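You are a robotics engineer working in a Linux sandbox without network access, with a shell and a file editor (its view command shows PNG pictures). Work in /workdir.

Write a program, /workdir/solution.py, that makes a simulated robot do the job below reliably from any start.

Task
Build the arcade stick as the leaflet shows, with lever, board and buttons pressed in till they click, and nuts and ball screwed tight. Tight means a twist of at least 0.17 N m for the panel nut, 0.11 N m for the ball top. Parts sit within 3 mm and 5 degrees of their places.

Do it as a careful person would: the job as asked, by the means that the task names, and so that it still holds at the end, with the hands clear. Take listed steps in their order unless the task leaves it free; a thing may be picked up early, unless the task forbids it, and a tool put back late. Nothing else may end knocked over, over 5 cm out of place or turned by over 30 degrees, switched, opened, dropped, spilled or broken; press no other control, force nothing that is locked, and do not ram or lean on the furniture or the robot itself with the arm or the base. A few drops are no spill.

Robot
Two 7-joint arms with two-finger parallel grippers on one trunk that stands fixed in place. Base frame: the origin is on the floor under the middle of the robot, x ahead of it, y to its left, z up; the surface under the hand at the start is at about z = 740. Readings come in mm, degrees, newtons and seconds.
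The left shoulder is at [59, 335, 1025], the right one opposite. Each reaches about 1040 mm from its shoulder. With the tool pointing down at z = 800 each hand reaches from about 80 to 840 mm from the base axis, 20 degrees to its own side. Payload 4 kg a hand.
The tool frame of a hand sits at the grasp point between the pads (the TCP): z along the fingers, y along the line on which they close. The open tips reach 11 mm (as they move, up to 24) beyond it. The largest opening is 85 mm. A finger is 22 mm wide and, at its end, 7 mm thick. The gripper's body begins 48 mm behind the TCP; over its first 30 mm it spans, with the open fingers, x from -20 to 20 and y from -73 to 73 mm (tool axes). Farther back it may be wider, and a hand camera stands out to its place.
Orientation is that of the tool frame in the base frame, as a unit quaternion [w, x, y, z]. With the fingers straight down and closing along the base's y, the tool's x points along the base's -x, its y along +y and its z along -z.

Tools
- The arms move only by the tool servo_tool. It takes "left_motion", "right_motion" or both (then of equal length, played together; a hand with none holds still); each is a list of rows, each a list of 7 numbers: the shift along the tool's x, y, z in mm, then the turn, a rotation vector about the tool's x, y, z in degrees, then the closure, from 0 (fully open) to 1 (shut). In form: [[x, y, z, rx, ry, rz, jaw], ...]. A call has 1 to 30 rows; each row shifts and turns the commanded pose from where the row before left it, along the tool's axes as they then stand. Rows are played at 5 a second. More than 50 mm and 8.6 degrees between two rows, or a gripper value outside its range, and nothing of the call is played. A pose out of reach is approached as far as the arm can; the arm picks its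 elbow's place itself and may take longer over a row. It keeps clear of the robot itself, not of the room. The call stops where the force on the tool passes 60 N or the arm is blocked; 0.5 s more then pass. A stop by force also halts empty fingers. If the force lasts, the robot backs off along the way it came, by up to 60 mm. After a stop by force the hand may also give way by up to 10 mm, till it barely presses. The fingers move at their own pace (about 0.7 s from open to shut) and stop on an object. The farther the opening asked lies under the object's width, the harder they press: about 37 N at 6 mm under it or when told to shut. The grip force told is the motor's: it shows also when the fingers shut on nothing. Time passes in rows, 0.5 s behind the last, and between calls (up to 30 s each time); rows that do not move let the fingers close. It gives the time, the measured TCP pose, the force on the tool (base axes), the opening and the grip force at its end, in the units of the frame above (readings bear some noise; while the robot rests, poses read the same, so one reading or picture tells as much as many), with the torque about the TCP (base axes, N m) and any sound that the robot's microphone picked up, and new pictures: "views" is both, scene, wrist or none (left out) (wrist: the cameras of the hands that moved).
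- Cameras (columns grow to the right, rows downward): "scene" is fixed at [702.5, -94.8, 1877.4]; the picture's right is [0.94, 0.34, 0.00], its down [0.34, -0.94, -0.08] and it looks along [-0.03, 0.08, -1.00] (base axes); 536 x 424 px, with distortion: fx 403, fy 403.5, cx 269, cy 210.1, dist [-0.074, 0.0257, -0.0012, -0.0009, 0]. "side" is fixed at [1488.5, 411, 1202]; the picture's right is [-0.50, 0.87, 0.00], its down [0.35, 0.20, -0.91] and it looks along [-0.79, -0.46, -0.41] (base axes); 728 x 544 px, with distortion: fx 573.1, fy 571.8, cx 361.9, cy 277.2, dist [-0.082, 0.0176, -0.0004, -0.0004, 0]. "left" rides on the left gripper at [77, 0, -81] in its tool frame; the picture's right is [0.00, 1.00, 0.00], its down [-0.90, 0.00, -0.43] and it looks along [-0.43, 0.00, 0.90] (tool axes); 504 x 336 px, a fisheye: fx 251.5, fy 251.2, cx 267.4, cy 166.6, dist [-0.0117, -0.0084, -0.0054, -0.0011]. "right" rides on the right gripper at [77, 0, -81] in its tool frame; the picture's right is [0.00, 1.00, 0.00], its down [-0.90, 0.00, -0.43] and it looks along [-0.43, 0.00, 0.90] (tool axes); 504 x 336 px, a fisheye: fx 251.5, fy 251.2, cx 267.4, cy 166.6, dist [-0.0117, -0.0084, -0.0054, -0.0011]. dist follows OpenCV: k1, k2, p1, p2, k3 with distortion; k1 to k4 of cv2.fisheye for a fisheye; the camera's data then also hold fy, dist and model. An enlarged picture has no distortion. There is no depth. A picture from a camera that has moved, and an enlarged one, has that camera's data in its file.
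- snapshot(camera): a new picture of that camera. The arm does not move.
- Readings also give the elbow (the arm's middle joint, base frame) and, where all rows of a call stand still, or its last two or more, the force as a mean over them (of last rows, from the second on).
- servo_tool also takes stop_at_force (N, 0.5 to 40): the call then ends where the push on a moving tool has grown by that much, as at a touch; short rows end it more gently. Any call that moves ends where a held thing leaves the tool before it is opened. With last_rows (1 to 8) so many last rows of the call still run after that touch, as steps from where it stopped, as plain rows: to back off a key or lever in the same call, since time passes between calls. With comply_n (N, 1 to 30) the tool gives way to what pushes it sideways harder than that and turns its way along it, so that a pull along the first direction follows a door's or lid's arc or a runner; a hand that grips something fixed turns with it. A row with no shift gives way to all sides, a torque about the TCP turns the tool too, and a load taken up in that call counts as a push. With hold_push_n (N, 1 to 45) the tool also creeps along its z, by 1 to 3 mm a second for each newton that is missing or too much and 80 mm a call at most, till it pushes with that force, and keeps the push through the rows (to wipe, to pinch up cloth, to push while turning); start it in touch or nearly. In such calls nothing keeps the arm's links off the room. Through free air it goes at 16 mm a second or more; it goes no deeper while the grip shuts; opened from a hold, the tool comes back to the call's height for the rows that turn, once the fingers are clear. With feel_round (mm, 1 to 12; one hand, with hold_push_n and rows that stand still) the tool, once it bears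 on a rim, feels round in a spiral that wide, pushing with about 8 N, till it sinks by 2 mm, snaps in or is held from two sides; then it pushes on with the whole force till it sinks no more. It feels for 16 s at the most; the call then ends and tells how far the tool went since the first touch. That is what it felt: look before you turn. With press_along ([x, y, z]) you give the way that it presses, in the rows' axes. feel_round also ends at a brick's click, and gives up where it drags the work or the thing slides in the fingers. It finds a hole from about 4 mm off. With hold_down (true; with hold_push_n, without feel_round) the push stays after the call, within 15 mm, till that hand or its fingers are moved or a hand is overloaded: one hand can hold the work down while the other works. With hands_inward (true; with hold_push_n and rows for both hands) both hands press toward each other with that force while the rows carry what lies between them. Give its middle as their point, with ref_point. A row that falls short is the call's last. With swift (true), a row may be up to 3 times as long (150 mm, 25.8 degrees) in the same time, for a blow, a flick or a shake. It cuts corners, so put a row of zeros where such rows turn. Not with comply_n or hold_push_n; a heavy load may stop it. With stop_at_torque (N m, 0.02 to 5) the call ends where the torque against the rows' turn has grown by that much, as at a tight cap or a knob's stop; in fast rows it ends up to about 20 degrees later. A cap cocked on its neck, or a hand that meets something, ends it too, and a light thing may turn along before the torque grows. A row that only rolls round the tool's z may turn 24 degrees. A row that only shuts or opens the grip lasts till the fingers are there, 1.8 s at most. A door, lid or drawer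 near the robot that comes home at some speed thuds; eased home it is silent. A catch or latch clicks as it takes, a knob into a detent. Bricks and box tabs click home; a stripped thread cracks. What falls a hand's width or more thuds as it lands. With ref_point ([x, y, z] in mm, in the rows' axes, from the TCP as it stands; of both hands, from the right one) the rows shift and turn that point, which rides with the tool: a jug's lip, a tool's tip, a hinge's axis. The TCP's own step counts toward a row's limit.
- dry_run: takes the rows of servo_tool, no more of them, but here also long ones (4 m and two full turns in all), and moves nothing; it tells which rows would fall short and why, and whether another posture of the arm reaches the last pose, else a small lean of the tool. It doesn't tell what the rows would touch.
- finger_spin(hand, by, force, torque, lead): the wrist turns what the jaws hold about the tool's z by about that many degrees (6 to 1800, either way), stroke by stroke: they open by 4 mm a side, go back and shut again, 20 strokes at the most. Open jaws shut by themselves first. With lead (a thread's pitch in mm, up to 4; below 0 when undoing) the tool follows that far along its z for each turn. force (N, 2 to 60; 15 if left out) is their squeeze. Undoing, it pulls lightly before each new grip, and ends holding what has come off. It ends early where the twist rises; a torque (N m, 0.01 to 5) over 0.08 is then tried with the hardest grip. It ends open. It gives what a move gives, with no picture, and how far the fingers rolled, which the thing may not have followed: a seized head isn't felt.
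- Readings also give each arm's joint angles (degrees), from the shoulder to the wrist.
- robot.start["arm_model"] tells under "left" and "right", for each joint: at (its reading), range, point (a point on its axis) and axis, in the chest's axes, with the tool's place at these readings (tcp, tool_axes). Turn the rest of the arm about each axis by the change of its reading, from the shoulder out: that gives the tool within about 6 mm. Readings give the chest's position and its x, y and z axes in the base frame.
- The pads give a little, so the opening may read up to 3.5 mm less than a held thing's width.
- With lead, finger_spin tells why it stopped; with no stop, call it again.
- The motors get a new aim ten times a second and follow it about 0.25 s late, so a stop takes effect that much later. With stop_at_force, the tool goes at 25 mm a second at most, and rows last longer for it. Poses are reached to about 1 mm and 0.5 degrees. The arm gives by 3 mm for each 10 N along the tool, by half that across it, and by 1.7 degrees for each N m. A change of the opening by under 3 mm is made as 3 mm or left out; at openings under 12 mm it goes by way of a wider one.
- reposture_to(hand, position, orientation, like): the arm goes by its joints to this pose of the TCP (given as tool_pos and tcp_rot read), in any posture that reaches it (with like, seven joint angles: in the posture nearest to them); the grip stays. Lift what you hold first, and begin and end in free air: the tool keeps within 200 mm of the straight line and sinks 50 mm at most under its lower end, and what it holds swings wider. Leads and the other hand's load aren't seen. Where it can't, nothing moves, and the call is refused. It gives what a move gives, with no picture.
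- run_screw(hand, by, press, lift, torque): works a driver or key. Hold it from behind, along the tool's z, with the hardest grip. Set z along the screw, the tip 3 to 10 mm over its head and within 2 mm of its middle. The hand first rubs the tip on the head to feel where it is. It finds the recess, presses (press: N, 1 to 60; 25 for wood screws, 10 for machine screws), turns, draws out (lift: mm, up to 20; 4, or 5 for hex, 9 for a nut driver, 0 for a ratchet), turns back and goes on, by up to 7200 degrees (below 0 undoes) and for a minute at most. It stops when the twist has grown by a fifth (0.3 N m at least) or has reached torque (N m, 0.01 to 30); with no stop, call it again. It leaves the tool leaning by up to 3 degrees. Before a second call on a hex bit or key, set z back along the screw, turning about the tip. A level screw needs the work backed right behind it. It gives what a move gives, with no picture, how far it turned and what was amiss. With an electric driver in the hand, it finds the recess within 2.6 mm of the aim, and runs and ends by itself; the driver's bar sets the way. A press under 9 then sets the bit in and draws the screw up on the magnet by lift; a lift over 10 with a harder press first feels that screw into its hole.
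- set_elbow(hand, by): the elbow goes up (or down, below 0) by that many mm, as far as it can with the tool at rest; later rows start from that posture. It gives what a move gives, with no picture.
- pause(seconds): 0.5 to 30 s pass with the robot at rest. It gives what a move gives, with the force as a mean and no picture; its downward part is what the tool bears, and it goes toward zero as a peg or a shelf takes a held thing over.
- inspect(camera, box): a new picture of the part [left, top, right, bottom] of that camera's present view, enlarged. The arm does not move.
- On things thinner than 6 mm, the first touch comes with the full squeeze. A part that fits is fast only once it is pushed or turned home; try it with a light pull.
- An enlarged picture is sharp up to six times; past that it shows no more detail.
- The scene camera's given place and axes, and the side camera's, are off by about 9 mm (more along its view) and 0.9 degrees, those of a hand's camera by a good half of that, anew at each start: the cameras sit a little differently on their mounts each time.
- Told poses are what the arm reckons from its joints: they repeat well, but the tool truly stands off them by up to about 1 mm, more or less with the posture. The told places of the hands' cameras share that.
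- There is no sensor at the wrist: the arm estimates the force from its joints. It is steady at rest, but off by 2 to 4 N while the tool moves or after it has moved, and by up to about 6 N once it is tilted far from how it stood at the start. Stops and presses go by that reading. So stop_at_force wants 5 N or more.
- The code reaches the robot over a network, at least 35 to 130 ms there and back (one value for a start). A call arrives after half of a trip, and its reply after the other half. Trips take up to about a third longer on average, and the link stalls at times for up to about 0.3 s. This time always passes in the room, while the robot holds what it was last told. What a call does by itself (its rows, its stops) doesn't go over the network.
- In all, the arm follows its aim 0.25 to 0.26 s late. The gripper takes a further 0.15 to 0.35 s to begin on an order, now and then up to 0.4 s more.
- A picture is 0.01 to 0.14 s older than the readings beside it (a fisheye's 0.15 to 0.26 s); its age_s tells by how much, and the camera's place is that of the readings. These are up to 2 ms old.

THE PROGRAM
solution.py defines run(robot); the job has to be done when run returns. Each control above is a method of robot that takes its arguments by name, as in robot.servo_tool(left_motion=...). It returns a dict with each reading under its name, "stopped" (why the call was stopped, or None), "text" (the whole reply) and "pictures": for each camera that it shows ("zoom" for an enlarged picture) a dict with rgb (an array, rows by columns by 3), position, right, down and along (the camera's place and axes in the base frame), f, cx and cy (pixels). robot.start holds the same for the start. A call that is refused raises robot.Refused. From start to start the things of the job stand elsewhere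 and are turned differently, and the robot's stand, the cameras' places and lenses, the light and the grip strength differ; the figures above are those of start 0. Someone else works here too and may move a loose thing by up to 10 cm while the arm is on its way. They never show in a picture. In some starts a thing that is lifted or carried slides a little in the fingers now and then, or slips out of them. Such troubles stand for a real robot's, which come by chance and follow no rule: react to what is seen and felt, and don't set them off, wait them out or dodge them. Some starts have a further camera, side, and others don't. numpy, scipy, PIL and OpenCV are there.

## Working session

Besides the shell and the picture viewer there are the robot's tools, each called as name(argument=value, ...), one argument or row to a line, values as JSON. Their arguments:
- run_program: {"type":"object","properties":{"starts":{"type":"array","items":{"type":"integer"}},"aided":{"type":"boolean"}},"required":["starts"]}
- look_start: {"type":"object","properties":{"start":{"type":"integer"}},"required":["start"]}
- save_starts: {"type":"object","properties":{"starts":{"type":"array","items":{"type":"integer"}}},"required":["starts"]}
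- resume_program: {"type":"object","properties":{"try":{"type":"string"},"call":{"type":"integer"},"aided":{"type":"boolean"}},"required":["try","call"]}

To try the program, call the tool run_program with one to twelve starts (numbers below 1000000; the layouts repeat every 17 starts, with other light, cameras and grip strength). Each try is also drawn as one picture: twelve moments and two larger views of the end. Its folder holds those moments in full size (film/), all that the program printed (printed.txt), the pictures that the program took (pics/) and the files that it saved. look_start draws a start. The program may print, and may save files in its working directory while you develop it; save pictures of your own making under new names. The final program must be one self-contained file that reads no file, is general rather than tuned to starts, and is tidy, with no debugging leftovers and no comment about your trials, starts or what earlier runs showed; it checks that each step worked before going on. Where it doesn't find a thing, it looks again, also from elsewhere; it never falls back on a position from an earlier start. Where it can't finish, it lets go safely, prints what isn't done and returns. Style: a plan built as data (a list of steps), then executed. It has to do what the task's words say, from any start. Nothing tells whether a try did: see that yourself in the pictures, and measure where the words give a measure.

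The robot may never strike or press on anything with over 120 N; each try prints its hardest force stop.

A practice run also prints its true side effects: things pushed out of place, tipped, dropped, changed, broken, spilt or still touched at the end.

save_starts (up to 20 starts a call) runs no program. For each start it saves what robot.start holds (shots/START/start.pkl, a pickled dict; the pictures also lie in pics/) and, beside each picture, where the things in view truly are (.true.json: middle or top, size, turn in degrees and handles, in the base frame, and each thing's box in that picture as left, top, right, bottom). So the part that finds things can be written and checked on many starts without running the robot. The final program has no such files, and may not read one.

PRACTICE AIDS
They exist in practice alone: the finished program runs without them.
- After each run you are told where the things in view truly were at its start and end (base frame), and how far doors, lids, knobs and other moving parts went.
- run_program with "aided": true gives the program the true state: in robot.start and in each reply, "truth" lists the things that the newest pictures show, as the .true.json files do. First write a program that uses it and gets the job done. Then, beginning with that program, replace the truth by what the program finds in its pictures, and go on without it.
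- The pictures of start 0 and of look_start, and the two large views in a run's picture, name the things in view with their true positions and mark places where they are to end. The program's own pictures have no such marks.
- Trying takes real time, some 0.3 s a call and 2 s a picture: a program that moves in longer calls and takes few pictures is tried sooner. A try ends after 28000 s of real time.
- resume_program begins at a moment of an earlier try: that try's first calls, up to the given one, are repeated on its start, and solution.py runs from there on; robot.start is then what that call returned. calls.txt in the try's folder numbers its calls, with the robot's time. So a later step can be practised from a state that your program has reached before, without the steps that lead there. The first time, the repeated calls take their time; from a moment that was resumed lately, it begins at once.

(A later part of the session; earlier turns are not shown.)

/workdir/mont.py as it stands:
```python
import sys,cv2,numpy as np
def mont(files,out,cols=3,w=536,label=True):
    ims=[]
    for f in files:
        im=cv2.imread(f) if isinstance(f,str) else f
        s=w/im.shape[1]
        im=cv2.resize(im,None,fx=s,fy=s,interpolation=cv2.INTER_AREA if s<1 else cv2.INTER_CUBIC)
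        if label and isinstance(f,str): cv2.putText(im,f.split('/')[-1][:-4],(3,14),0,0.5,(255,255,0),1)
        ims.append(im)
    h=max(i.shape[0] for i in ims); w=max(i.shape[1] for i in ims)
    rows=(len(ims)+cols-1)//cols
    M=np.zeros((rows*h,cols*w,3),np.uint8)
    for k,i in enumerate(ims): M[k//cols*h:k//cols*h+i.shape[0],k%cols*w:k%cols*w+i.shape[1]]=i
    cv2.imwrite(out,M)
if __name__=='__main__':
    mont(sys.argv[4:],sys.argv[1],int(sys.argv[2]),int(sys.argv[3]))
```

```bash
cd /workdir && cat src/h_bench.py src/g_sight.py
```

```text
# ---------------------------------------------------------------- what lies where

HOVER = 70.0
WRIST_SPREAD, SCENE_SPREAD = np.array([3, 3, 5, 0.4, 0.4, 0.4]), np.array([6, 6, 10, 0.7, 0.7, 0.7])
UNSEEN = [(Solid(boxes=[((250, -650, TABLE), (1200, 300, 1010))]), np.eye(4))]


class Bench:
    """The two hands, the things on the table, and the cameras that tell where these are."""

    def __init__(self, robot):
        self.robot, readings = robot, dict(robot.start)
        self.hands = [Hand(robot, name, readings) for name in ("left", "right")]
        self.things = kit()
        self.leaflet, self.case, self.panel = self.things[:3]
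        self.scene_fix, self.overview, self.table = np.eye(4), None, None
        self.leaflet_home = self.panel_taken = self.last_seat = None

    def bodies(self, *but):
        """What stands in the way."""
        if self.leaflet.pose is None:
            return UNSEEN
        but += tuple(hand.load for hand in self.hands)
        return [body for thing in self.things if thing.pose is not None and thing not in but for body in thing.bodies()]

    # getting about

    def best_way(self, hands, ways, opening, but=(), roll=0):
        return cheapest(next(hand.feasible(ways, self.bodies(*but), opening, roll), None) for hand in hands)

    def park(self, hand):
        """Puts a hand aside, out of the other's way and of the scene camera's sight."""
        if not hand.parked:
            side = 1 if hand.name == "left" else -1
            way = next(hand.feasible([Way([tool_pose((270, side * 630, 1110), side * 55)])], [], 85))
            hand.travel(way.posture, way.poses[0], self.bodies())
            hand.parked = True

    def go(self, way):
        """Takes a way's hand to where the way begins."""
        for other in self.hands:
            if other is not way.hand:
                self.park(other)
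        way.hand.travel(way.posture, way.poses[0], self.bodies())

    # the scene camera

    def photograph(self):
        for hand in self.hands:
            self.park(hand)
        whole = self.robot.snapshot(camera="scene")["pictures"]["scene"]
        size = np.array(whole["rgb"].shape[1::-1])
        tile = size // 3 + 6
        corners = [(size - tile) * ij // 2 for ij in np.ndindex(3, 3)]
        self.overview = [whole] + [self.robot.inspect(camera="scene", box=np.r_[c, c + tile].tolist())["pictures"]["zoom"]
                                   for c in corners]

    def table_view(self, floor=TABLE):
        """The last overview as seen straight down, with what is out of the arms' reach hidden."""
        whole, *tiles = [Shot(picture, self.scene_fix) for picture in self.overview]
        view = top_view(whole, tiles, (170, -700), (1250, 620), floor)
        P = view.on_plane(np.dstack(np.meshgrid(*map(np.arange, view.size))), floor)
        reach = np.min([np.hypot(*(P - hand.arm.shoulder)[..., :2].T).T for hand in self.hands], 0)
        view.hide(((reach > 1120) | (P[..., 0] < 190)).astype(np.uint8))
        return view

    def loose(self):
        return [thing for thing in self.things if thing.seat is None and thing not in [hand.load for hand in self.hands]]

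    def missing(self):
        return [thing for thing in self.loose() if thing.pose is None]

    def survey(self):
        """Finds the loose things in the last overview: on the table; those that are astray, also in or on the case.

        A pose that a hand's camera has measured is kept for as long as the overview bears it out.
        """
        for thing in self.loose():
            thing.last = thing.last if thing.pose is None or thing.astray else thing.middle
        handled = [(t.name, t.pose) for t in self.loose() if t.pose is not None and t.pose is t.measured]
        found = identify(self.table_view(), self.loose(), self.on_table)
        for thing in self.loose():
            T = found[thing][1] if thing in found else thing.pose if thing in (self.leaflet, self.case) else None
            thing.pose = next((P for name, P in handled if name == thing.name and T is not None and thing.same_spot(P, T)), T)
            thing.measured = None if thing.pose is T else thing.pose
        strays = [thing for thing in self.loose() if thing.astray and thing.kind is not PANEL]
        if strays:
            view = self.table_view(self.case_top())
            view.hide(1 - silhouette(view, CASE.solid, self.case.pose, 15.0))
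            view.hide(tracing(view, self.case.solid, self.case.pose, 2))
            for thing in self.things:
                if thing.seat is not None and thing.colour in [t.colour for t in strays]:
                    view.hide(silhouette(view, thing.solid, self.case.pose @ thing.seat))
            if self.panel.seat is not None:
                tints(view)["white"] = tints(view)["grey"] * (1 - tints(view)["black"])
            for thing, (weight, T) in identify(view, strays, self.on_case, self.case_top()).items():
                thing.pose = thing.pose if thing in found and found[thing][0] > weight else T
        trace("survey", [t.name for t in self.missing()], report_moves(self))

    def look_round(self):
        """Looks for missing things with the hands' cameras, from one place after another."""
        for x, y in itertools.product((320, 560, 800), (-330, 0, 330)):
            ways = [Way([tool_pose((x, y, TABLE + height), yaw, lean)], height / 20 + lean / 12)
                    for height in (200, 340) for yaw in range(0, 360, 45) for lean in (0, 25)]
            way = self.missing() and self.best_way(self.hands, ways, 85)
            if way:
                self.go(way)
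                way.hand.open_to(85)
                shot = way.hand.look()
                shot.hide(silhouette(shot, gripper(85), way.hand.pose))
                view = top_view(shot, [], (x - 300, y - 300), (x + 300, y + 300), TABLE)
                for thing in self.loose():
                    if thing.pose is not None and thing is not self.leaflet:
                        view.hide(silhouette(view, thing.solid, thing.pose, 3.0))
                for thing, (_, T) in identify(view, self.missing(), self.on_table).items():
                    thing.pose = T
                trace("look round", x, y, [t.name for t in self.missing()], shot=view, items=[(t.solid, t.pose) for t in self.loose() if t.pose is not None])

    def take_stock(self):
        """Finds all loose things afresh; looks again, and from elsewhere, for those that don't show."""
        for _ in range(2):
            self.photograph()
            self.survey()
            if not self.missing():
                return
        self.look_round()
        for thing in self.missing():
            thing.vain.clear()
            if thing.solid.radius > 70:
                raise Trouble(f"the {thing.name} is nowhere to be seen")

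    def measure_table(self, shot):
        """Finds the stretch of table to work on: what the parts span, and on to its near and left edges where they show."""
        feet = np.vstack([apply(T, solid.cloud) for solid, T in self.bodies(self.leaflet)])[:, :2]
        span = np.array([feet.min(0), feet.max(0)])
        self.table = span.copy()
        for axis, end, out in ((0, 0, -1), (1, 1, 1)):
            P = np.full((110, 100, 3), TABLE)
            P[..., axis] = span[end, axis] + out * np.arange(-6, 324, 3)[:, None]
            P[..., 1 - axis] = np.linspace(*span[:, 1 - axis], 100)
            tone = shot.colours(shot.project(P), shot.tone)
            step = np.linalg.norm(np.median(tone[4:] - tone[:-4], axis=1), axis=1)
            if step.max() > 4:
                self.table[end, axis] = P[max(2, np.argmax(step > 4)), 0, axis]

    def inset(self, P):
        """How far points lie within that stretch."""
        return np.minimum(P[..., :2] - self.table[0], self.table[1] - P[..., :2]).min(-1)

    def on_table(self, P):
        """Whether a part of this kit could lie there."""
        near = min(np.linalg.norm((P - hand.arm.shoulder)[:2]) for hand in self.hands) < 1050
        return near and (self.table is None or P[0] > self.table[0, 0] - 15 and self.inset(P) > -120)

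    def on_case(self, P):
        return (np.abs(apply(inverse(self.case.pose), P))[:2] < (130, 85)).all()

    def case_top(self):
        """The height at which what falls on the case comes to lie."""
        return TABLE + (FLOOR if self.panel.seat is None else DECK)

    # the cameras' true places

    def calibrate(self, hand):
        """Finds how the hand's camera sits, by looking at standing buttons from all round. Gives where these are."""
        marks = [t for t in self.things if t.kind is BUTTON and t.pose is not None and t.rest == "upright"]
        if len(marks) < 3:
            raise Trouble("too few buttons show")
        P = np.array([apply(t.pose, CAP) for t in marks])
        crowd = np.exp(-(np.linalg.norm(P[:, None] - P, axis=2) / 150) ** 2).sum(1)
        ways = [Way([tool_pose(p + Z * height, yaw) for height in (125, 34)], 6 * (t.colour == "yellow") - 2 * crowd[i], i)
                for i, (t, p) in enumerate(zip(marks, P)) for yaw in range(0, 360, 45)]
        way = self.best_way([hand], ways, 85, roll=125)
        if not way:
            raise Trouble(f"the {hand.name} camera gets no view of the buttons")
        self.go(way)
        hand.open_to(85)
        shots = []
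        for by in (-120, 120, 120):
            hand.roll(by, self.bodies())
            shots.append(hand.look())
        hand.fix, P, _ = adjust_camera(mark_sightings(shots, marks, P, 50), P, 25.0, WRIST_SPREAD)
        for height, rolls in ((125, (0, -120, -120)), (34, (0, 120, 120))):
            hand.move(frame(hand.aim[:3, :3], P[way.note] + Z * height))
            for by in rolls:
                if by:
                    hand.roll(by, self.bodies())
                shots.append(hand.look(P[way.note], 35))
        hand.move(backed(hand.aim, 90))
        for reach in (12, 4, 3):
            seen = mark_sightings(shots, marks, P, reach)
            hand.fix, P, misses = adjust_camera(seen, P, 25.0, WRIST_SPREAD)
        count = np.bincount([i for (_, i, *_), miss in zip(seen, misses) if miss < 4], minlength=len(marks))
        trace("calibrated", hand.name, count, way.note, np.median(misses), hand.fix[:3, 3], rotvec(hand.fix))
        if count[way.note] < 5:
            raise Trouble(f"the {hand.name} camera's views of a button don't agree")
        return [(thing, p) for thing, p, n in zip(marks, P, count) if n > 1]

    def get_bearings(self):
        """Finds all things and how the three cameras sit."""
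        for hand in self.hands:
            hand.move(shifted(hand.aim, Z * max(0, 1070 - hand.pose[2, 3])), 30)
        self.photograph()
        self.survey()
        marks = [mark for hand in self.hands for mark in self.calibrate(hand)]
        scene = Shot(self.overview[0])
        seen = [(scene, i, scene.project(apply(thing.pose, CAP)), None) for i, (thing, _) in enumerate(marks)]
        self.scene_fix = adjust_camera(seen, np.array([p for _, p in marks]), 0.1, SCENE_SPREAD)[0]
        self.survey()
        if self.missing():
            self.take_stock()
        self.measure_table(Shot(self.overview[0], self.scene_fix))

    # the hands' cameras

    def locate(self, hand, thing, reach=25.0, pivot=None):
        """Measures a thing on the table from where the hand stands; it may have swung far round a pivot.

        Gives how well it showed, and its pose as seen.
        """
        solid = thing.solid
        large = solid.radius > 70
        shot = hand.look() if large else hand.look(thing.middle, solid.radius + reach + 8)
        if large:
            turns, pivot = (range(-4, 5, 2), thing.middle) if pivot is None else (range(-30, 31, 2), pivot)
            poses = [turned(thing.pose, Z * a, pivot) for a in turns]
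            starts = [fit_resting(shot, solid, [shifted(T, Z * up) for T in poses], reach, True, 4)[1] for up in (0, -4, 4)]
            score, T = best_fit(shot, solid, starts, [3, 3, 3, 0, 0, 1])
        else:
            spot = (*thing.middle[:2], self.case_top() if thing.astray and self.on_case(thing.middle) else TABLE)
            fits = {rest: fit_resting(shot, solid, poses, reach, len(poses) > 1, 5)
                    for rest in thing.kind.rests for poses in [resting(thing.kind, rest, spot, 7.5)]}
            score, T = fits[max(fits, key=lambda rest: fits[rest][0] + 0.1 * (rest == thing.rest))]
            if thing.astray and thing.kind in (LEVER, BOARD) and score < 0.7:
                propped = fit_propped(shot, solid, T)
                score, T = propped if propped[0] > max(score, CLEAR) + 0.12 else (score, T)
            if abs(T[2, 2]) > 0.7:
                T = thing.nearest_twin(T)
            elif thing.kind is LEVER:
                end_for_end = fit_resting(shot, solid, [turned(T, Z * 180, apply(T, Z * 16))], 8)
                score, T = max((score, T), end_for_end, key=lambda fit: fit[0])
            elif thing.kind is SLEEVE and T[:3, 2] @ thing.pose[:3, 2] < 0:
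                T = turned(T, Z * 180, apply(T, solid.middle))
        if score < CLEAR or mistaken(shot, thing, score, T):
            trace("lost", thing.name, score, shot=shot, items=[(solid, T)])
            thing.doubt()
            raise Trouble(f"the {thing.name} is not where it was")
        trace("locate", thing.name, score, T[:3, 3] - thing.pose[:3, 3], gap(T, thing.pose)[1], shot=shot, items=[(solid, T)])
        thing.pose = thing.measured = shifted(T, Z * large * (thing.pose[2, 3] - T[2, 3]))
        return score, T

    def locate_seat(self, hand, point):
        """Measures the case, most exactly round this point of it."""
        case = self.case
        for step in (0, 25, 25):
            hand.move(backed(hand.aim, step) @ frame(p=-0.4 * step * X))
            T = self.locate(hand, case, 12)[1]
            P = apply(T, point)
            shot = hand.look(P, 50)
            T = shifted(T, (P - shot.eye) * (TABLE - T[2, 3]) / (P - shot.eye)[2])
            starts = [T] + [T for _, T in search(shot, case.solid, [T], 6)]
            score, T = best_fit(shot, case.solid, starts, [1, 1, 0, 0, 0, 0.05], pivot=P)
            trace("seat", score, apply(T, point) - P, T[:2, 3], bearing(T[:3, 0]), shot=shot, items=[(case.solid, T)])
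            if score > CLEAR:
                case.pose = T
                return
        raise Trouble("the case does not show clearly")

    def check_load(self, hand):
        """Measures how the held thing sits between the fingers. Tells whether it was seen well."""
        solid, T = hand.load.solid, hand.pose @ hand.hold
        large = solid.radius > 70
        shot = hand.look() if large else hand.look(apply(T, solid.middle), solid.radius + 14)
        shot.blockers = shot.blockers[:1]
        axes, grip = hand.pose[:3, :3], apply(T, hand.grip.point)
        tilts = [0] if solid.sphere else np.array([0, -1, 1, -2, 2]) * (3 if large else 8)
        poses = [turned(T, axes[:, 1] * a, grip) for a in tilts]
        found = search(shot, solid, poses, 8, (X, Y) if large else (axes[:, 1], axes[:, 2]))
        freedom = [3, 2, 3, 3, 4, 3] if large else [1, 0.5, 4, 0, 0, 0] if solid.sphere else [1, 0.5, 4, 1, 5, 1]
        score, seen = best_fit(shot, solid, [T] + [T for _, T in found[:2]], freedom, axes=axes, pivot=grip)
        ray = grip - shot.eye
        sunk = (apply(seen, hand.grip.point) - grip) @ axes[:, 2]
        if abs(sunk) < 2.5:
            seen = shifted(seen, -sunk * (axes[:, 2] if large else ray / (ray @ axes[:, 2])))
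        hold = inverse(hand.pose) @ seen
        trace("load", hand.load.name, score, sunk, apply(hold, hand.grip.point) - apply(hand.hold, hand.grip.point), rotvec(hold @ inverse(hand.hold)), shot=shot, items=[(solid, seen)])
        if score > CLEAR:
            hand.hold = hold
        return score > CLEAR


# ---------------------------------------------------------------- finding things

SURE, CLEAR = 0.24, 0.4
PLAIN = (BUTTON, BALL, SMALL, NUT)
CAP = SHANK * Z


def colour_share(shot, thing, T):
    """How much of its silhouette has the thing's colour, and how little of what is just round it."""
    solid, tint = thing.kind.solid, tints(shot)[thing.colour]
    hull = cv2.convexHull(shot.project(apply(T, solid.cloud)).astype(np.float32))[:, 0]
    middle = shot.project(apply(T, solid.middle))
    inside = (middle + (hull - middle) * np.array([0.35, 0.55, 0.7, 0.85])[:, None, None]).reshape(-1, 2)
    around = hull + unit(hull - middle) * 5 * shot.scale(apply(T, solid.middle))
    share = min(1.0, shot.colours(inside, tint).mean() / (0.5 if thing.kind in PLAIN else 0.25))
    return float(share * (1 - shot.colours(around, tint).mean() * (thing.colour in BUTTON_HOLES)))


def resting(kind, rest, spot, step=None):
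    """The poses of a kind that rests so with its middle over a spot."""
    period = 360 if rest == "lying" else kind.period
    step = step or np.clip(600 / kind.solid.radius, 6, 20)
    lie = kind.rests[rest]
    lie = shifted(lie, -apply(lie, kind.solid.middle) * (1, 1, 0))
    return [flat(*spot, yaw) @ lie for yaw in np.linspace(0, period, max(1, math.ceil(period / step)), endpoint=False)]


def fit_resting(shot, solid, poses, reach, turns=True, tries=3):
    """The best of the poses, slid and turned on the surface that they rest on: (agreement, pose)."""
    best = 0.0, poses[0]
    for _, T in search(shot, solid, poses, reach)[:tries]:
        step = min(4.0, 200 / solid.radius)
        for near in (15.0, 4.0) if reach > 30 else (4.0,):
            options = [turned(T, Z * step * k, apply(T, solid.middle)) for k in (range(-2, 3) if turns else [0])]
            T = (search(shot, solid, options, near) or [(0, T)])[0][1]
        T = refine(shot, solid, T, [4, 4, 0, 0, 0, 4 * turns])
        best = max(best, (agreement(shot, solid, T), T), key=lambda pair: pair[0])
    return best


def fit_propped(shot, solid, T):
    """The same for a thing that lies about so, but may be propped up on something."""
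    fits = [(0.0, shifted(T, Z * 5))]
    for step, reach, count in ((10, 15, 16), (4, 6, 2), (2, 3, 1)):
        turns = step * np.array(list(itertools.product(range(-2, 3), range(-2, 3), range(-1, 2))))
        fits = [best_fit(shot, solid, [start], [4] * 6) for _, T in fits[:4] for _, start in search(
            shot, solid, [turned(T, turn, apply(T, solid.middle)) for turn in turns], reach)[:count]]
        fits.sort(key=lambda fit: -fit[0])
    return fits[0]


def mistaken(shot, thing, score, T):
    """Whether what was taken for a button or the ball has another colour, or looks more like the other of the two."""
    if thing.kind not in (BUTTON, BALL):
        return False
    if thing.colour == "red" and score < 0.8:
        rival = BALL if thing.kind is BUTTON else BUTTON
        spot = (*apply(T, thing.solid.middle)[:2], TABLE)
        lies = [resting(rival, rest, spot) for rest in rival.rests]
        if max(fit_resting(shot, rival.solid, poses, 12, len(poses) > 1)[0] for poses in lies) > score + 0.1:
            return True
    return colour_share(shot, thing, T) < 0.3


def case_facing(shot, T):
    """The case's outline is the same after half a turn; its studs, pegs and brackets are not."""
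    options = [T, T @ flat(0, 0, 0, 180)]
    return max(options, key=lambda T: sum(score for score, _ in search(shot, CASE_MARKS, [T], 4)))


def peaks(heat, spacing, count):
    spots = []
    while len(spots) < count:
        v, u = np.unravel_index(heat.argmax(), heat.shape)
        spots.append(np.array([u, v], float))
        cv2.circle(heat, (int(u), int(v)), spacing, -1, -1)
    return spots


def round_spots(view, inner, outer, count):
    """Pixels of a top view that edges run round at about these radii."""
    dx, dy = np.meshgrid(*[np.arange(-outer, outer + 1.0)] * 2)
    r2 = np.maximum(dx * dx + dy * dy, 1)
    ring = (r2 >= inner ** 2) * (r2 <= outer ** 2) / r2 ** 1.5
    field = edge_field(view, 1.0)[1:-1, 1:-1]
    heat = sum(cv2.filter2D(field[..., k], -1, np.float32(ring * lobes), borderType=cv2.BORDER_CONSTANT)
               for k, lobes in enumerate((dx * dx - dy * dy, 2 * dx * dy)))
    return peaks(cv2.GaussianBlur(heat, (0, 0), 2.0) * (view.hidden == 0), outer + 4, count)


def sightings(view, thing, spots, floor):
    """How well the thing fits at the spots that have its colour, and at other blobs of it: (score, pose) pairs."""
    kind, tint, out = thing.kind, tints(view)[thing.colour], []
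    blobs = peaks(cv2.GaussianBlur(tint, (0, 0), 6.0), 28, 10) if thing.colour in BUTTON_HOLES else []
    patch = np.dstack(np.meshgrid(*[np.linspace(-0.5, 0.5, 9) * kind.solid.radius] * 2))
    for uv in spots + [uv for uv in blobs if np.linalg.norm(uv - spots, axis=1).min() > 10]:
        if view.colours(uv + patch, tint).mean() > (0.15 if kind in PLAIN else 0.02):
            for rest, lie in kind.rests.items():
                height = apply(lie, kind.solid.middle)[2]
                poses = resting(kind, rest, view.on_plane(uv, floor + height) - height * Z)
                score, T = fit_resting(view, kind.solid, poses, 0.65 * kind.solid.radius, len(poses) > 1)
                out.append((score * colour_share(view, thing, T) * (1 if rest == kind.usual else 0.8), T))
    return out


def large_sighting(view, thing):
    kind = thing.kind
    if kind is LEAFLET:
        poses = [flat(x, y, TABLE, yaw) @ kind.rests["upright"]
                 for x in range(450, 900, 100) for y in range(-400, 100, 100) for yaw in range(-28, 22, 7)]
        poses = [T for _, T in search(view, kind.solid, poses, 70)[:20]]
        return fit_resting(view, kind.solid, poses, 39)
    if thing.solid is not kind.solid:
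        poses = [turned(thing.pose, Z * a, thing.middle) for a in range(-40, 41, 4)]
        return fit_resting(view, thing.solid, [T for _, T in search(view, thing.solid, poses, 150)[:5]], 39)
    poses = [T for _, T in search(view, kind.solid, resting(kind, "upright", (750, 50, TABLE)), 480)[:10]]
    score, T = fit_resting(view, kind.solid, poses, 39)
    return score, case_facing(view, T) if kind is CASE else T


def identify(view, things, possible, floor=TABLE):
    """Gives each thing the best possible place in a top view that no other has more claim to: {thing: (weight, pose)}."""
    found = {}

    def claim(thing, score, T):
        P = apply(T, thing.kind.solid.middle)
        free = thing not in found and view.shows(view.project(P))
        if free and score * thing.trust(T) > SURE and (thing.kind is LEAFLET or possible(P)):
            found[thing] = score * thing.likelihood(T), T
            view.hide(silhouette(view, thing.solid, T, 3.0))

    for thing in [t for kind in (LEAFLET, PANEL, CASE) for t in things if t.kind is kind]:
        claim(thing, *large_sighting(view, thing))
    claims = []
    for kinds, inner, outer, count in (((LEVER, BOARD), 14, 32, 30), ((*PLAIN, COVER, SLEEVE), 5, 19, 42)):
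        group, seen = [t for t in things if t.kind in kinds], {}
        spots = round_spots(view, inner, outer, count) if group else []
        for thing in group:
            if thing.name not in seen:
                seen[thing.name] = sightings(view, thing, spots, floor)
        claims += [(thing, score, T) for thing in group for score, T in seen[thing.name]]
    for thing, score, T in sorted(claims, key=lambda c: -c[1] * c[0].likelihood(c[2]) * c[0].solid.radius ** 0.3):
        claim(thing, score, T)
    return found


def adjust_camera(observations, marks, looseness, spread):
    """Finds how a camera sits off its told pose, from (shot, mark's index, pixel, distance) observations of level marks.

    looseness: by how many mm the marks may be off; spread: the same for the camera, in mm and degrees.
    Gives the camera's correction, the marks, and by how much each observation misses.
    """
    if len(observations) < 3:
        raise Trouble("too few buttons show")

    def model(x):
        return frame(rot(x[3:6] * spread[3:]), x[:3] * spread[:3]), marks + looseness * x[6:].reshape(-1, 2) @ [X, Y]

    def misses(x):
        fix, P = model(x)
        for shot, *_ in observations:
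            shot.pose = shot.told @ fix
        return np.array([[*(shot.project(P[i]) - uv) / (0.6 if shot.fisheye else 0.5),
                          (np.linalg.norm(P[i] - shot.eye) / far - 1) / 0.01 if far else 0] for shot, i, uv, far in observations])

    x, weights = np.zeros(6 + 2 * len(marks)), np.ones((len(observations), 1))
    for width in (12, 6, 3, 2, 2):
        x = least_squares(lambda x: np.r_[x, (misses(x) * weights).ravel()], x, max_nfev=4).x
        miss = np.linalg.norm(misses(x), axis=1)
        weights = 1 / np.sqrt(1 + (miss[:, None] / width) ** 2)
    return *model(x), miss


def mark_sightings(shots, marks, places, reach):
    """Where the pictures show the caps of standing buttons that are expected at these places."""
    out = []
    for shot in shots:
        for i, (thing, P) in enumerate(zip(marks, places)):
            ray = unit(P - shot.eye)
            if shot.shows(shot.project(P), 20) and min(-ray[2], ray @ shot.pose[:3, 2]) > 0.7:
                solid = thing.solid
                starts = [fit_resting(shot, solid, [frame(p=P - CAP + ray * off)], reach, False, 1)[1] for off in (0, -7, 7)]
                T = max((refine(shot, solid, T, [4, 4, 4, 0, 0, 0]) for T in starts), key=lambda T: agreement(shot, solid, T))
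                if agreement(shot, solid, T) * colour_share(shot, thing, T) > 0.4:
                    seen = apply(T, CAP)
                    out.append((shot, i, shot.project(seen), None if shot.fisheye else np.linalg.norm(seen - shot.eye)))
    return out
```

```bash
cd /workdir && P=runs/071_start149/pics; python3 mont.py tmp/m149.png 4 380 $P/242_zoom.png $P/270_zoom.png $P/284_zoom.png $P/287_zoom.png $P/311_zoom.png $P/323_zoom.png $P/325_zoom.png $P/353_left.png $P/355_zoom.png $P/360_scene.png $P/365_zoom.png $P/405_zoom.png
```

```text
(no output)
```

View /workdir/tmp/m149.png

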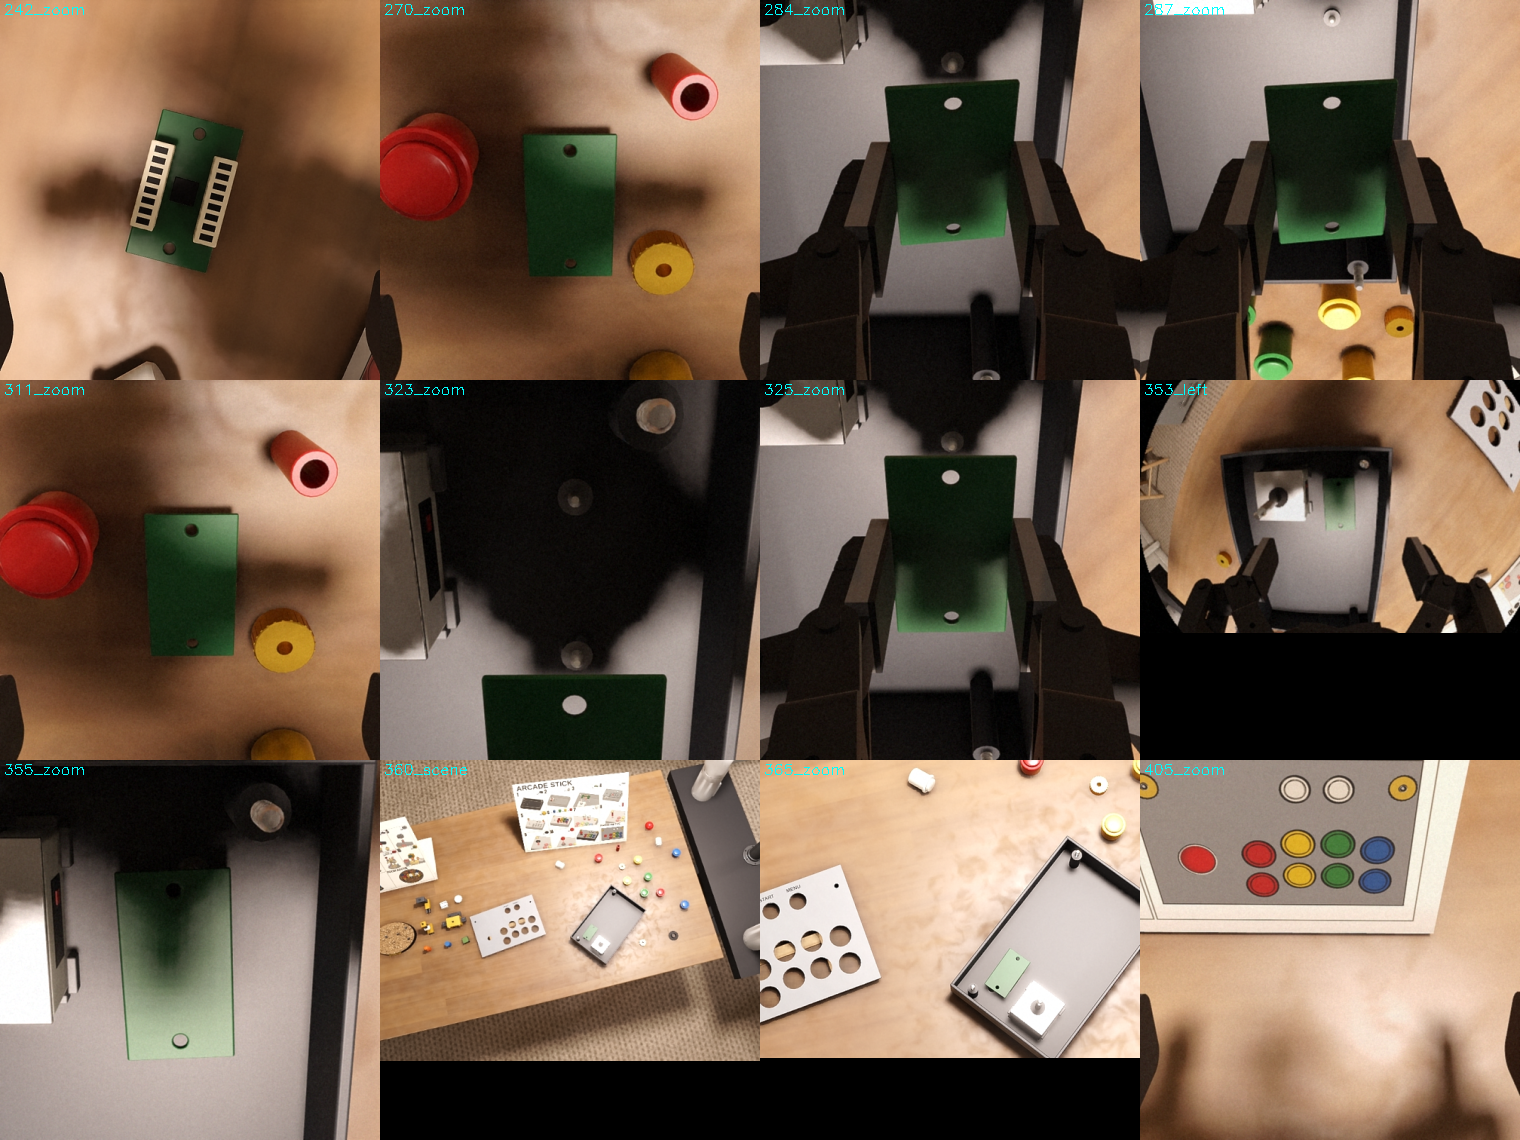

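```bash
cd /workdir && cat src/e_parts.py src/d_solid.py
```

```text
# ---------------------------------------------------------------- the kit, in mm; origins lie under the middle

TABLE = 740.0
FLOOR, RIM, DECK = 8.0, 50.0, 54.0
LEVER_AT, BOARD_AT = (-82, -24), (-70, 42)
STUDS = [(-115, 58), (115, 58)]
BUTTON_HOLES = {"red": [(-20, -57), (-20, -17)], "yellow": [(19, -44), (19, -4)],
                "green": [(58, -44), (58, -4)], "blue": [(97, -51), (97, -11)]}
BIG_HOLES = [hole for column in BUTTON_HOLES.values() for hole in column]
SMALL_HOLES = [(19, 56), (58, 56)]
SHANK = 25.6
EASEL_LEAN = 29.7
PITCH = 1.0


class Grip(collections.namedtuple("Grip", "point closing width bite play", defaults=[14.0])):
    """The fingers close along closing (None: any way across the thing's axis), their tips bite past the point."""

    @property
    def opening(self):
        return self.width + self.play


class Kind:
    """A kind of thing.

    rests: how it can lie, as its frame over a point of the table. period: the turn after which it is the same.
    grips: the first one is for fitting it. pinches: rough grips, only for setting it elsewhere.
    """

    def __init__(self, solid, grips=(), pinches=(), period=0, lying=None, inverted=None, height=0.0, usual="upright"):
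        self.solid, self.grips, self.pinches, self.period, self.usual = solid, list(grips), list(pinches), period, usual
        self.rests = {"upright": frame(p=Z * height)}
        for name, tilt in (("lying", lying), ("inverted", inverted)):
            if tilt:
                R = rot(Y * tilt)
                low = (solid.cloud @ R.T)[:, 2].min()
                self.rests[name] = frame(R, -(R @ solid.middle) * (1, 1, 0) - low * Z)


def box(x, y, z0, z1, at=(0, 0)):
    return (at[0] - x, at[1] - y, z0), (at[0] + x, at[1] + y, z1)


def slants(point, u, v, bite):
    """Grips at a slant on the rectangle that u and v span round the point."""
    ways = [math.cos(a) * unit(u) + math.sin(a) * unit(v) for a in np.radians(range(15, 180, 15))]
    return [Grip(point, way, abs(way @ u) + abs(way @ v), bite) for way in ways]


def button(r, flange, plunger, usual):
    solid = Solid([(0, 0, r - 2, 0, 1.2), (0, 0, r, 1.3, SHANK), (0, 0, flange, SHANK, 28.3), (0, 0, plunger, 29.8, 32.6)])
    return Kind(solid, [Grip((0, 0, 27), None, 2 * flange, 4.6)], slants((0, 0, 17), 2 * flange * Y, 33 * Z, 8),
                lying=85, inverted=180, usual=usual)


BRACKETS = [box(*size, 15, 15, np.add(LEVER_AT, np.multiply(at, (i, j))))
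            for i in (-1, 1) for j in (-1, 1) for size, at in (((6, 1.5), (20, 27.9)), ((1.5, 6), (27.9, 20)))]
CASE = Kind(Solid(
    [(x, y, r, FLOOR, top) for x, y in STUDS for r, top in ((6, RIM), (3, 66))]
    + [(BOARD_AT[0] + x, BOARD_AT[1], r, FLOOR, top) for x in (-24, 24) for r, top in ((5, 13.5), (2, 19))],
    [box(130, 1.5, 0, RIM, (0, y)) for y in (-83.5, 83.5)] + [box(1.5, 85, 0, RIM, (x, 0)) for x in (-128.5, 128.5)]
    + [box(130, 85, 0, FLOOR)], patches=BRACKETS + [box(126.3, 81.6, FLOOR, FLOOR)]), period=360)
CASE_MARKS = Solid(CASE.solid.cylinders, patches=BRACKETS)
PANEL = Kind(Solid(
    boxes=[box(130, 85, 0, 4)],
    rings=[(x, y, r, 4) for holes, r in ((BIG_HOLES, 15), (SMALL_HOLES, 12), ([LEVER_AT], 8), (STUDS, 3.3))
           for x, y in holes]),
    [Grip((*np.mean(pair, 0), 4), Y, 10, 10, 21) for pair in BUTTON_HOLES.values()], period=360, height=12.0)
LEVER = Kind(
    Solid([(0, 0, 10, 32.5, 35), (0, 0, 3.9, 35, 79.5), (0, 0, 3, 79.5, 88)], [box(26, 26, 0, 30), box(26, 26, 30, 32.5)],
          patches=[box(13.2, 0, 8.7, 22.5, (0, s)) for s in (-26, 26)] + [box(0, 13.2, 8.7, 22.5, (s, 0)) for s in (-26, 26)]),
    [Grip((0, 0, 29), Y, 52, 6.5), Grip((0, 0, 18), Y, 52, 8)],
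    slants((-4, 0, 16), 52 * Y, 32.5 * Z, 9) + [Grip((-17, 0, 16), Z, 32.5, 3), Grip((0, 0, 52), Y, 7.8, 7)],
    period=90, lying=90, usual="lying")
BOARD = Kind(
    Solid(boxes=[box(30, 17, 0, 1.6)] + [box(17, 4.5, 1.6, 13, (0, y)) for y in (-12.5, 12.5)],
          rings=[(x, 0, 2.4, 1.6) for x in (-24, 24)], patches=[box(5, 5, 3, 3)]),
    [Grip((0, 0, 8), Y, 34, 4.5)], slants((0, 0, 8), 34 * Y, 34 * X, 4.5), period=180)
BUTTON, SMALL = button(14.85, 17, 12.7, "upright"), button(11.85, 14, 9.7, "lying")
NUT = Kind(Solid([(0, 0, 12.8, 0, 10)], rings=[(0, 0, 3.3, 10)]), [Grip((0, 0, 6), None, 25.6, 2.5)])
SLEEVE = Kind(Solid([(0, 0, 7, 0, 40.6)], rings=[(0, 0, 4.3, 40.6)]), [Grip((0, 0, 28), None, 14, 5)], lying=90)
COVER = Kind(Solid([(0, 0, 19, 0, 1.6), (0, 0, 9.6, 1.6, 11.4)], rings=[(0, 0, 7.2, 11.4)]), [Grip((0, 0, 7), None, 19.2, 3.5)])
BALL = Kind(Solid(sphere=17.5), [Grip((0, 0, 0), None, 35, 6)], height=15.0)
LEAFLET = Kind(Solid(boxes=[((-210, -3, 0), (210, 0, 305))]), period=360)
LEAFLET.rests["upright"] = frame(rot(X * EASEL_LEAN), Z)
EASEL_FOOT = Solid(boxes=[((-210, -180, 0), (210, -10, 12)), ((-180, -165, 0), (180, -95, 160))])


class Thing:
    """One thing of the kit.

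    seat: its pose in the case, once built in. astray: it was lifted and has not been set down on the table since.
    last: where it was known to be. measured: its pose, if a hand's camera gave it.
    visited, vain: where it was set down, and looked for in vain. fumbled: tool poses that failed to hold it.
    """

    def __init__(self, name, kind, colour=None, pose=None):
        self.name, self.kind, self.colour, self.pose = name, kind, colour, pose
        self.solid, self.seat, self.astray = kind.solid, None, False
        self.last, self.measured, self.visited, self.vain, self.fumbled = None, None, [], [], []

    @property
    def middle(self):
        return apply(self.pose, self.kind.solid.middle)

    @property
    def rest(self):
        up = self.pose[2, 2]
        return "upright" if up > 0.7 else "inverted" if up < -0.7 else "lying"

    def same_spot(self, A, B):
        return self.solid.radius < 70 and np.linalg.norm(apply(A, self.solid.middle) - apply(B, self.solid.middle)) < 12

    def nearest_twin(self, pose):
        """Of the poses that look the same as this one, that which is turned least from the thing's own."""
        twins = [pose @ flat(0, 0, 0, turn) for turn in range(0, 360, self.kind.period or 2)]
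        return max(twins, key=lambda T: (T[:3, :3] * self.pose[:3, :3]).sum())

    def doubt(self):
        self.measured = None
        if self.solid.radius < 70:
            self.vain.append(self.middle)

    def trust(self, pose):
        """How much a sighting counts, given where the thing was looked for in vain."""
        return 0.65 ** sum(np.linalg.norm((apply(pose, self.kind.solid.middle) - P)[:2]) < 15 for P in self.vain)

    def likelihood(self, pose):
        """The same, given also where it was last."""
        moved = 0 if self.last is None else np.linalg.norm((apply(pose, self.kind.solid.middle) - self.last)[:2])
        return 0.85 ** (moved > 15) * 0.8 ** (moved > 150) * 0.8 ** (moved > 300) * self.trust(pose)

    def bodies(self, pose=None):
        """The solids that it stands in the way with."""
        pose = self.pose if pose is None else pose
        foot = [(EASEL_FOOT, pose @ inverse(LEAFLET.rests["upright"]))] if self.kind is LEAFLET else []
        return [(self.solid, pose)] + foot


def kit():
    things = [Thing("leaflet", LEAFLET, "grey"), Thing("case", CASE, "grey"), Thing("panel", PANEL, "grey"),
              Thing("lever", LEVER, "white"), Thing("board", BOARD, "green"), Thing("sleeve", SLEEVE, "red"),
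              Thing("dust cover", COVER, "black"), Thing("ball", BALL, "red")]
    for _ in range(2):
        things += [Thing("nut", NUT, "brass"), Thing("small button", SMALL, "white")]
        things += [Thing(colour + " button", BUTTON, colour) for colour in BUTTON_HOLES]
    return things


def clearance(bodies, centres, radii):
    """For each row of spheres, the least room between them and the bodies, counted up to 40 mm."""
    P, r = centres.reshape(-1, 3), np.broadcast_to(radii, centres.shape[:-1]).ravel()
    room = np.full(len(P), 40.0)
    for solid, T in bodies:
        corners = apply(T, solid.cloud)
        low, high = corners.min(0) - 40, corners.max(0) + 40
        near = np.flatnonzero(P[:, 2] - r < high[2])
        for axis in (0, 1):
            near = near[(P[near, axis] + r[near] > low[axis]) & (P[near, axis] - r[near] < high[axis])]
        if len(near):
            room[near] = np.minimum(room[near], solid.distance(apply(inverse(T), P[near])) - r[near])
    return room.reshape(centres.shape[:-1]).min(-1)


# ---------------------------------------------------------------- shapes and how they are matched to pictures

class Solid:
    """Upright cylinders (x, y, r, z0, z1), boxes (low, high), a sphere, and rings and patches drawn on them."""

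    def __init__(self, cylinders=(), boxes=(), sphere=None, rings=(), patches=()):
        self.cylinders = np.array(cylinders, float).reshape(-1, 5)
        self.boxes = np.array(boxes, float).reshape(-1, 2, 3)
        self.sphere, self.rings, self.patches = sphere, list(rings), list(patches)
        self.cloud = self.lines(4.0)[0] if sphere is None else sphere * unit(
            np.array([[math.cos(2.4 * i), math.sin(2.4 * i), math.tan(math.asin(i / 100 - 0.995))] for i in range(200)]))
        self.middle = (self.cloud.min(0) + self.cloud.max(0)) / 2
        self.radius = np.linalg.norm(self.cloud - self.middle, axis=1).max()

    @staticmethod
    def ring(centre, r, step, u=X, v=Y):
        a = np.linspace(0, 2 * np.pi, max(12, int(2 * np.pi * r / step)), endpoint=False)[:, None]
        return centre + r * (np.cos(a) * u + np.sin(a) * v), np.cos(a) * v - np.sin(a) * u

    @staticmethod
    def segment(a, b, step):
        n = max(2, int(np.linalg.norm(b - a) / step))
        return a + (b - a) * (np.arange(n)[:, None] + 0.5) / n, np.tile(unit(b - a), (n, 1))

    def contours(self, rings, boxes, step):
        out = [(np.zeros((0, 3)), np.zeros((0, 3)))] + [self.ring((x, y, z), r, step) for x, y, r, z in rings]
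        for box in np.array(boxes, float):
            for axis in np.flatnonzero(box[1] - box[0] > 0):
                starts = {(box[i, 0], box[j, 1], box[k, 2]) for i, j, k in np.ndindex(2, 2, 2) if (i, j, k)[axis] == 0}
                out += [self.segment(np.array(a), a + np.eye(3)[axis] * (box[1] - box[0]), step) for a in sorted(starts)]
        return tuple(map(np.vstack, zip(*out)))

    @functools.cache
    def lines(self, step):
        """Points and directions along the edges of its cylinders and boxes."""
        return self.contours([(x, y, r, z) for x, y, r, *ends in self.cylinders for z in ends], self.boxes, step)

    @functools.cache
    def drawn(self, step):
        return self.contours(self.rings, self.patches, step)

    def distance(self, P):
        """How far each point is from the solid; below 0 inside."""
        out = np.linalg.norm(P, axis=1) - self.sphere if self.sphere else np.full(len(P), np.inf)
        excess = [np.maximum(low - P, P - high) for low, high in self.boxes]
        excess += [np.c_[np.hypot(P[:, 0] - x, P[:, 1] - y) - r, np.maximum(z0 - P[:, 2], P[:, 2] - z1)]
                   for x, y, r, z0, z1 in self.cylinders]
        for e in excess:
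            out = np.minimum(out, np.linalg.norm(np.maximum(e, 0), axis=1) + np.minimum(e.max(1), 0))
        return out

    def hides(self, P, eye, grow=-0.12):
        """Whether the solid lies between the eye and each point."""
        d = eye - P + 1e-7
        blocked = np.zeros(len(P), bool)
        for low, high in self.boxes:
            a, b = (low - grow - P) / d, (high + grow - P) / d
            blocked |= np.maximum(np.minimum(a, b).max(1), 0) < np.minimum(np.maximum(a, b).min(1), 1)
        for x, y, r, z0, z1 in self.cylinders:
            q, dd = P[:, :2] - (x, y), (d[:, :2] ** 2).sum(1)
            mid = -(q * d[:, :2]).sum(1) / dd
            half = np.sqrt(np.maximum(mid ** 2 - ((q * q).sum(1) - (r + grow) ** 2) / dd, 0))
            a, b = (z0 - grow - P[:, 2]) / d[:, 2], (z1 + grow - P[:, 2]) / d[:, 2]
            blocked |= np.maximum(np.maximum(mid - half, np.minimum(a, b)), 0) < np.minimum(mid + half, np.maximum(a, b))
        if self.sphere:
            along = np.clip(-(P * d).sum(1) / (d * d).sum(1), 0, 1)[:, None]
            blocked |= np.linalg.norm(P + along * d, axis=1) < self.sphere + grow
        return blocked

    def edges(self, eye, step):
        """The edges seen from the eye, in the solid's own frame: points, directions, and weights that favour its rim."""
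        out = [self.drawn(step), self.lines(step)]
        for x, y, r, z0, z1 in self.cylinders:
            to_eye = eye - (x, y, eye[2])
            far = np.linalg.norm(to_eye)
            if far > 1.2 * r and z1 - z0 > 2.5:
                for sign in (1, -1):
                    foot = r * heading(bearing(to_eye) + sign * math.degrees(math.acos(r / far))) + (x, y, 0)
                    out.append(self.segment(foot + z0 * Z, foot + z1 * Z, step))
        if self.sphere:
            k, u = self.sphere / np.linalg.norm(eye), unit(np.cross(eye, (0.3, 0.9, 0.01)))
            out.append(self.ring(eye * k * k, self.sphere * math.sqrt(1 - k * k), step, u, np.cross(unit(eye), u)))
        P, D = map(np.vstack, zip(*out))
        seen = ~self.hides(P, eye)
        P, D, drawn = P[seen], D[seen], (np.arange(len(P)) < len(self.drawn(step)[0]))[seen]
        side, behind = 0.5 * unit(np.cross(D, eye - P)), P + 2 * self.radius * unit(P - eye)
        inner = self.hides(np.vstack([behind + side, behind - side]), eye).reshape(2, -1).all(0)
        return P, D, np.where(inner & ~drawn, 0.3, 1.0)


def merged(parts):
    """One solid of several, each with a pose that is square to the axes."""
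    cylinders, boxes, rings, patches = [], [], [], []
    for solid, T in parts:
        cylinders += [(*apply(T, (x, y, 0))[:2], r, *(np.array(ends) + T[2, 3])) for x, y, r, *ends in solid.cylinders]
        rings += [(*apply(T, (x, y, 0))[:2], r, z + T[2, 3]) for x, y, r, z in solid.rings]
        cylinders += [(*T[:2, 3], solid.sphere, T[2, 3] - solid.sphere, T[2, 3] + solid.sphere)] if solid.sphere else []
        boxes += [np.sort(apply(T, corners), 0).round(3) for corners in solid.boxes]
        patches += [np.sort(apply(T, corners), 0).round(3) for corners in solid.patches]
    return Solid(cylinders, boxes, None, rings, patches)


def outline(shot, solid, T):
    """Where a solid's visible edges fall in a picture: points in space, pixels, normals and weights."""
    step = max(3.0 / shot.scale(apply(T, solid.middle)), solid.radius / 100)
    P, D, weight = solid.edges(apply(inverse(T), shot.eye), 2.0 ** round(math.log2(step)))
    P, D = apply(T, P), D @ T[:3, :3].T
    uv = shot.project(P)
    along = shot.project(P + 0.2 * D) - uv
    size = np.linalg.norm(along, axis=1)
    keep = size > 0.25 * (np.percentile(size, 80) if len(size) else 0)
    for blocker, place in shot.blockers:
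        back = inverse(place)
        keep &= ~blocker.hides(apply(back, P), apply(back, shot.eye), 0.8)
    return P[keep], uv[keep], unit(along[keep])[:, ::-1] * (1, -1), weight[keep]


def silhouette(shot, solid, T, grow=0.0):
    mask = np.zeros(shot.hidden.shape, np.uint8)
    hull = cv2.convexHull(np.clip(shot.project(apply(T, solid.cloud)), -3000, 3000).round().astype(np.int32))
    cv2.fillConvexPoly(mask, hull, 1)
    width = int(round(2 * grow * shot.scale(apply(T, solid.middle))))
    if width:
        cv2.polylines(mask, [hull], True, 1, min(width, 200))
    return mask


def tracing(shot, solid, T, pixels):
    """The strips, so many pixels to each side, along which a solid's visible edges run."""
    mask, uv = np.zeros(shot.hidden.shape, np.uint8), outline(shot, solid, T)[1]
    for point in np.clip(uv, -3000, 3000).round().astype(int).tolist():
        cv2.circle(mask, point, math.ceil(pixels), 1, -1)
    return mask


def doubled(normal):
    return np.c_[normal[:, 0] ** 2 - normal[:, 1] ** 2, 2 * normal[:, 0] * normal[:, 1]]


def edge_field(shot, blur):
    """Per pixel, with a blank border: how clearly an edge runs there, as a vector at twice its normal's angle."""
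    if blur not in shot.fields:
        image = cv2.GaussianBlur(shot.tone, (0, 0), math.sqrt(blur ** 2 - 0.5))
        gx, gy = (cv2.Sobel(image, cv2.CV_32F, *k, scale=0.125) for k in ((1, 0), (0, 1)))
        xx, yy, xy = (cv2.transform(a * b, np.ones((1, 3))) for a, b in ((gx, gx), (gy, gy), (gx, gy)))
        field = np.dstack([xx - yy, 2 * xy]) * ((shot.hidden == 0) / (xx + yy + np.float32(1.2 / blur ** 1.4)))[..., None]
        shot.fields[blur] = np.pad(field, ((1, 1), (1, 1), (0, 0)))
    return shot.fields[blur]


def search(shot, solid, poses, reach, slide=(X, Y)):
    """Tries each pose slid by up to reach mm; gives (score, pose) pairs, the best first."""
    found = []
    for T in poses:
        middle = apply(T, solid.middle)
        _, uv, normal, weight = outline(shot, solid, T)
        span = int(reach * shot.scale(middle)) + 1
        keep = np.flatnonzero(((uv > -span) & (uv < shot.size + span)).all(1))
        if len(keep) < 8:
            continue
        keep = keep[np.linspace(0, len(keep) - 1, min(len(keep), 200)).astype(int)]
        uv, wanted = uv[keep], doubled(normal[keep]) * weight[keep, None] / weight[keep].sum()
        soft = 1.0 if span < 16 else 2.0 if span < 40 else 4.0
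        stride = max(int(soft), span // 80)
        offsets = np.arange(-(span // stride), span // stride + 1) * stride
        field = edge_field(shot, soft)
        cols = np.clip(uv[:, :1].round().astype(int) + offsets, -1, shot.size[0]) + 1
        rows = np.clip(uv[:, 1:].round().astype(int) + offsets, -1, shot.size[1]) + 1
        patch = field.reshape(-1, 2).take(rows[:, :, None] * field.shape[1] + cols[:, None, :], axis=0)
        score = (patch.reshape(len(uv), -1, 2) @ np.float32(wanted)[..., None]).sum(0).reshape(len(offsets), -1)
        score[np.hypot(offsets[:, None], offsets) > span] = -1
        i, j = np.unravel_index(score.argmax(), score.shape)
        ray = shot.rays(shot.project(middle) + (offsets[j], offsets[i]))
        up = np.cross(*slide)
        found.append((float(score[i, j]), shifted(T, shot.eye + ray * ((middle - shot.eye) @ up) / (ray @ up) - middle)))
    return sorted(found, key=lambda pair: -pair[0])


def agreement(shot, solid, T):
    """How well the picture's edges run along the solid's visible outline: 0 by chance, 1 at best."""
    _, uv, normal, weight = outline(shot, solid, T)
    shown = shot.shows(uv)
    if shown.sum() < np.clip(0.25 * len(uv), 10, 80):
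        return 0.0
    field = shot.colours(uv[shown] + 1, edge_field(shot, 1.0))
    return float(np.average((field * doubled(normal[shown])).sum(1), weights=weight[shown]))


def edge_offsets(shot, uv, normal, span):
    """For each outline point, the distance along its normal to the nearest clear edge, and its strength."""
    s = np.arange(-span - 1.5, span + 1.6, 0.5)
    across = normal[:, None, ::-1] * (1, -1)
    line = uv[:, None] + s[:, None] * normal[:, None]
    profile = sum(shot.colours(line + k * across, shot.tone) for k in (-1.2, 0, 1.2)) / 3
    slope = np.linalg.norm(profile[:, 2:] - profile[:, :-2], axis=2)
    before, here, after, s = slope[:, :-2], slope[:, 1:-1], slope[:, 2:], s[2:-2]
    merit = np.where((here >= before) & (here > after), here / (here + 3) * np.exp(-0.5 * (s / span) ** 2), 0)
    rows, k = np.arange(len(uv)), merit.argmax(1)
    a, b, c = before[rows, k], here[rows, k], after[rows, k]
    offset = s[k] + 0.25 * (a - c) / np.minimum(a - 2 * b + c, -1e-6)
    usable = (merit[rows, k] > 0) & shot.shows(line[:, 0]) & shot.shows(line[:, -1])
    return np.where(usable, offset, 0), usable * b * b / (b * b + 2.0)


def refine(shot, solid, T, freedom, axes=np.eye(3), pivot=None):
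    """Fits a pose to the edges in a picture.

    freedom: how far it may plausibly shift (mm) and turn (degrees) along the given axes.
    """
    start, centre = T, apply(T, solid.middle) if pivot is None else pivot
    freedom, total = np.asarray(freedom, float), np.zeros(6)

    def moved(p):
        return shifted(turned(start, axes @ p[3:], centre), axes @ p[:3])

    for span in (4, 3, 2, 2, 1.5):
        P, uv, normal, _ = outline(shot, solid, T)
        if not len(P):
            return T
        offset, weight = edge_offsets(shot, uv, normal, span)
        shifts = [axes[:, k] for k in range(3)] + [np.radians(np.cross(axes[:, k], P - centre)) for k in range(3)]
        J = np.column_stack([((shot.project(P + 0.1 * d) - uv) * normal).sum(1) * 10 for d in shifts]) * freedom
        step, prior = np.zeros(6), total / np.maximum(freedom, 1e-9)
        for width in span * np.array([0.8, 0.5, 0.35, 0.3, 0.3]):
            w = weight / (1 + ((offset - J @ step) / width) ** 2) ** 2
            step = np.linalg.solve(J.T @ (w[:, None] * J) + 3 * np.eye(6), J.T @ (w * offset) - 3 * prior)
        total = total + step * freedom
        T = moved(total)
    return T


def best_fit(shot, solid, starts, freedom, **options):
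    """Refines each pose and gives the best, as (agreement, pose); a close call goes to the first."""
    fits = [refine(shot, solid, T, freedom, **options) for T in starts]
    scores = [agreement(shot, solid, T) for T in fits]
    best = int(np.argmax(np.add(scores, 0.04 * (np.arange(len(fits)) == 0))))
    return scores[best], fits[best]
```

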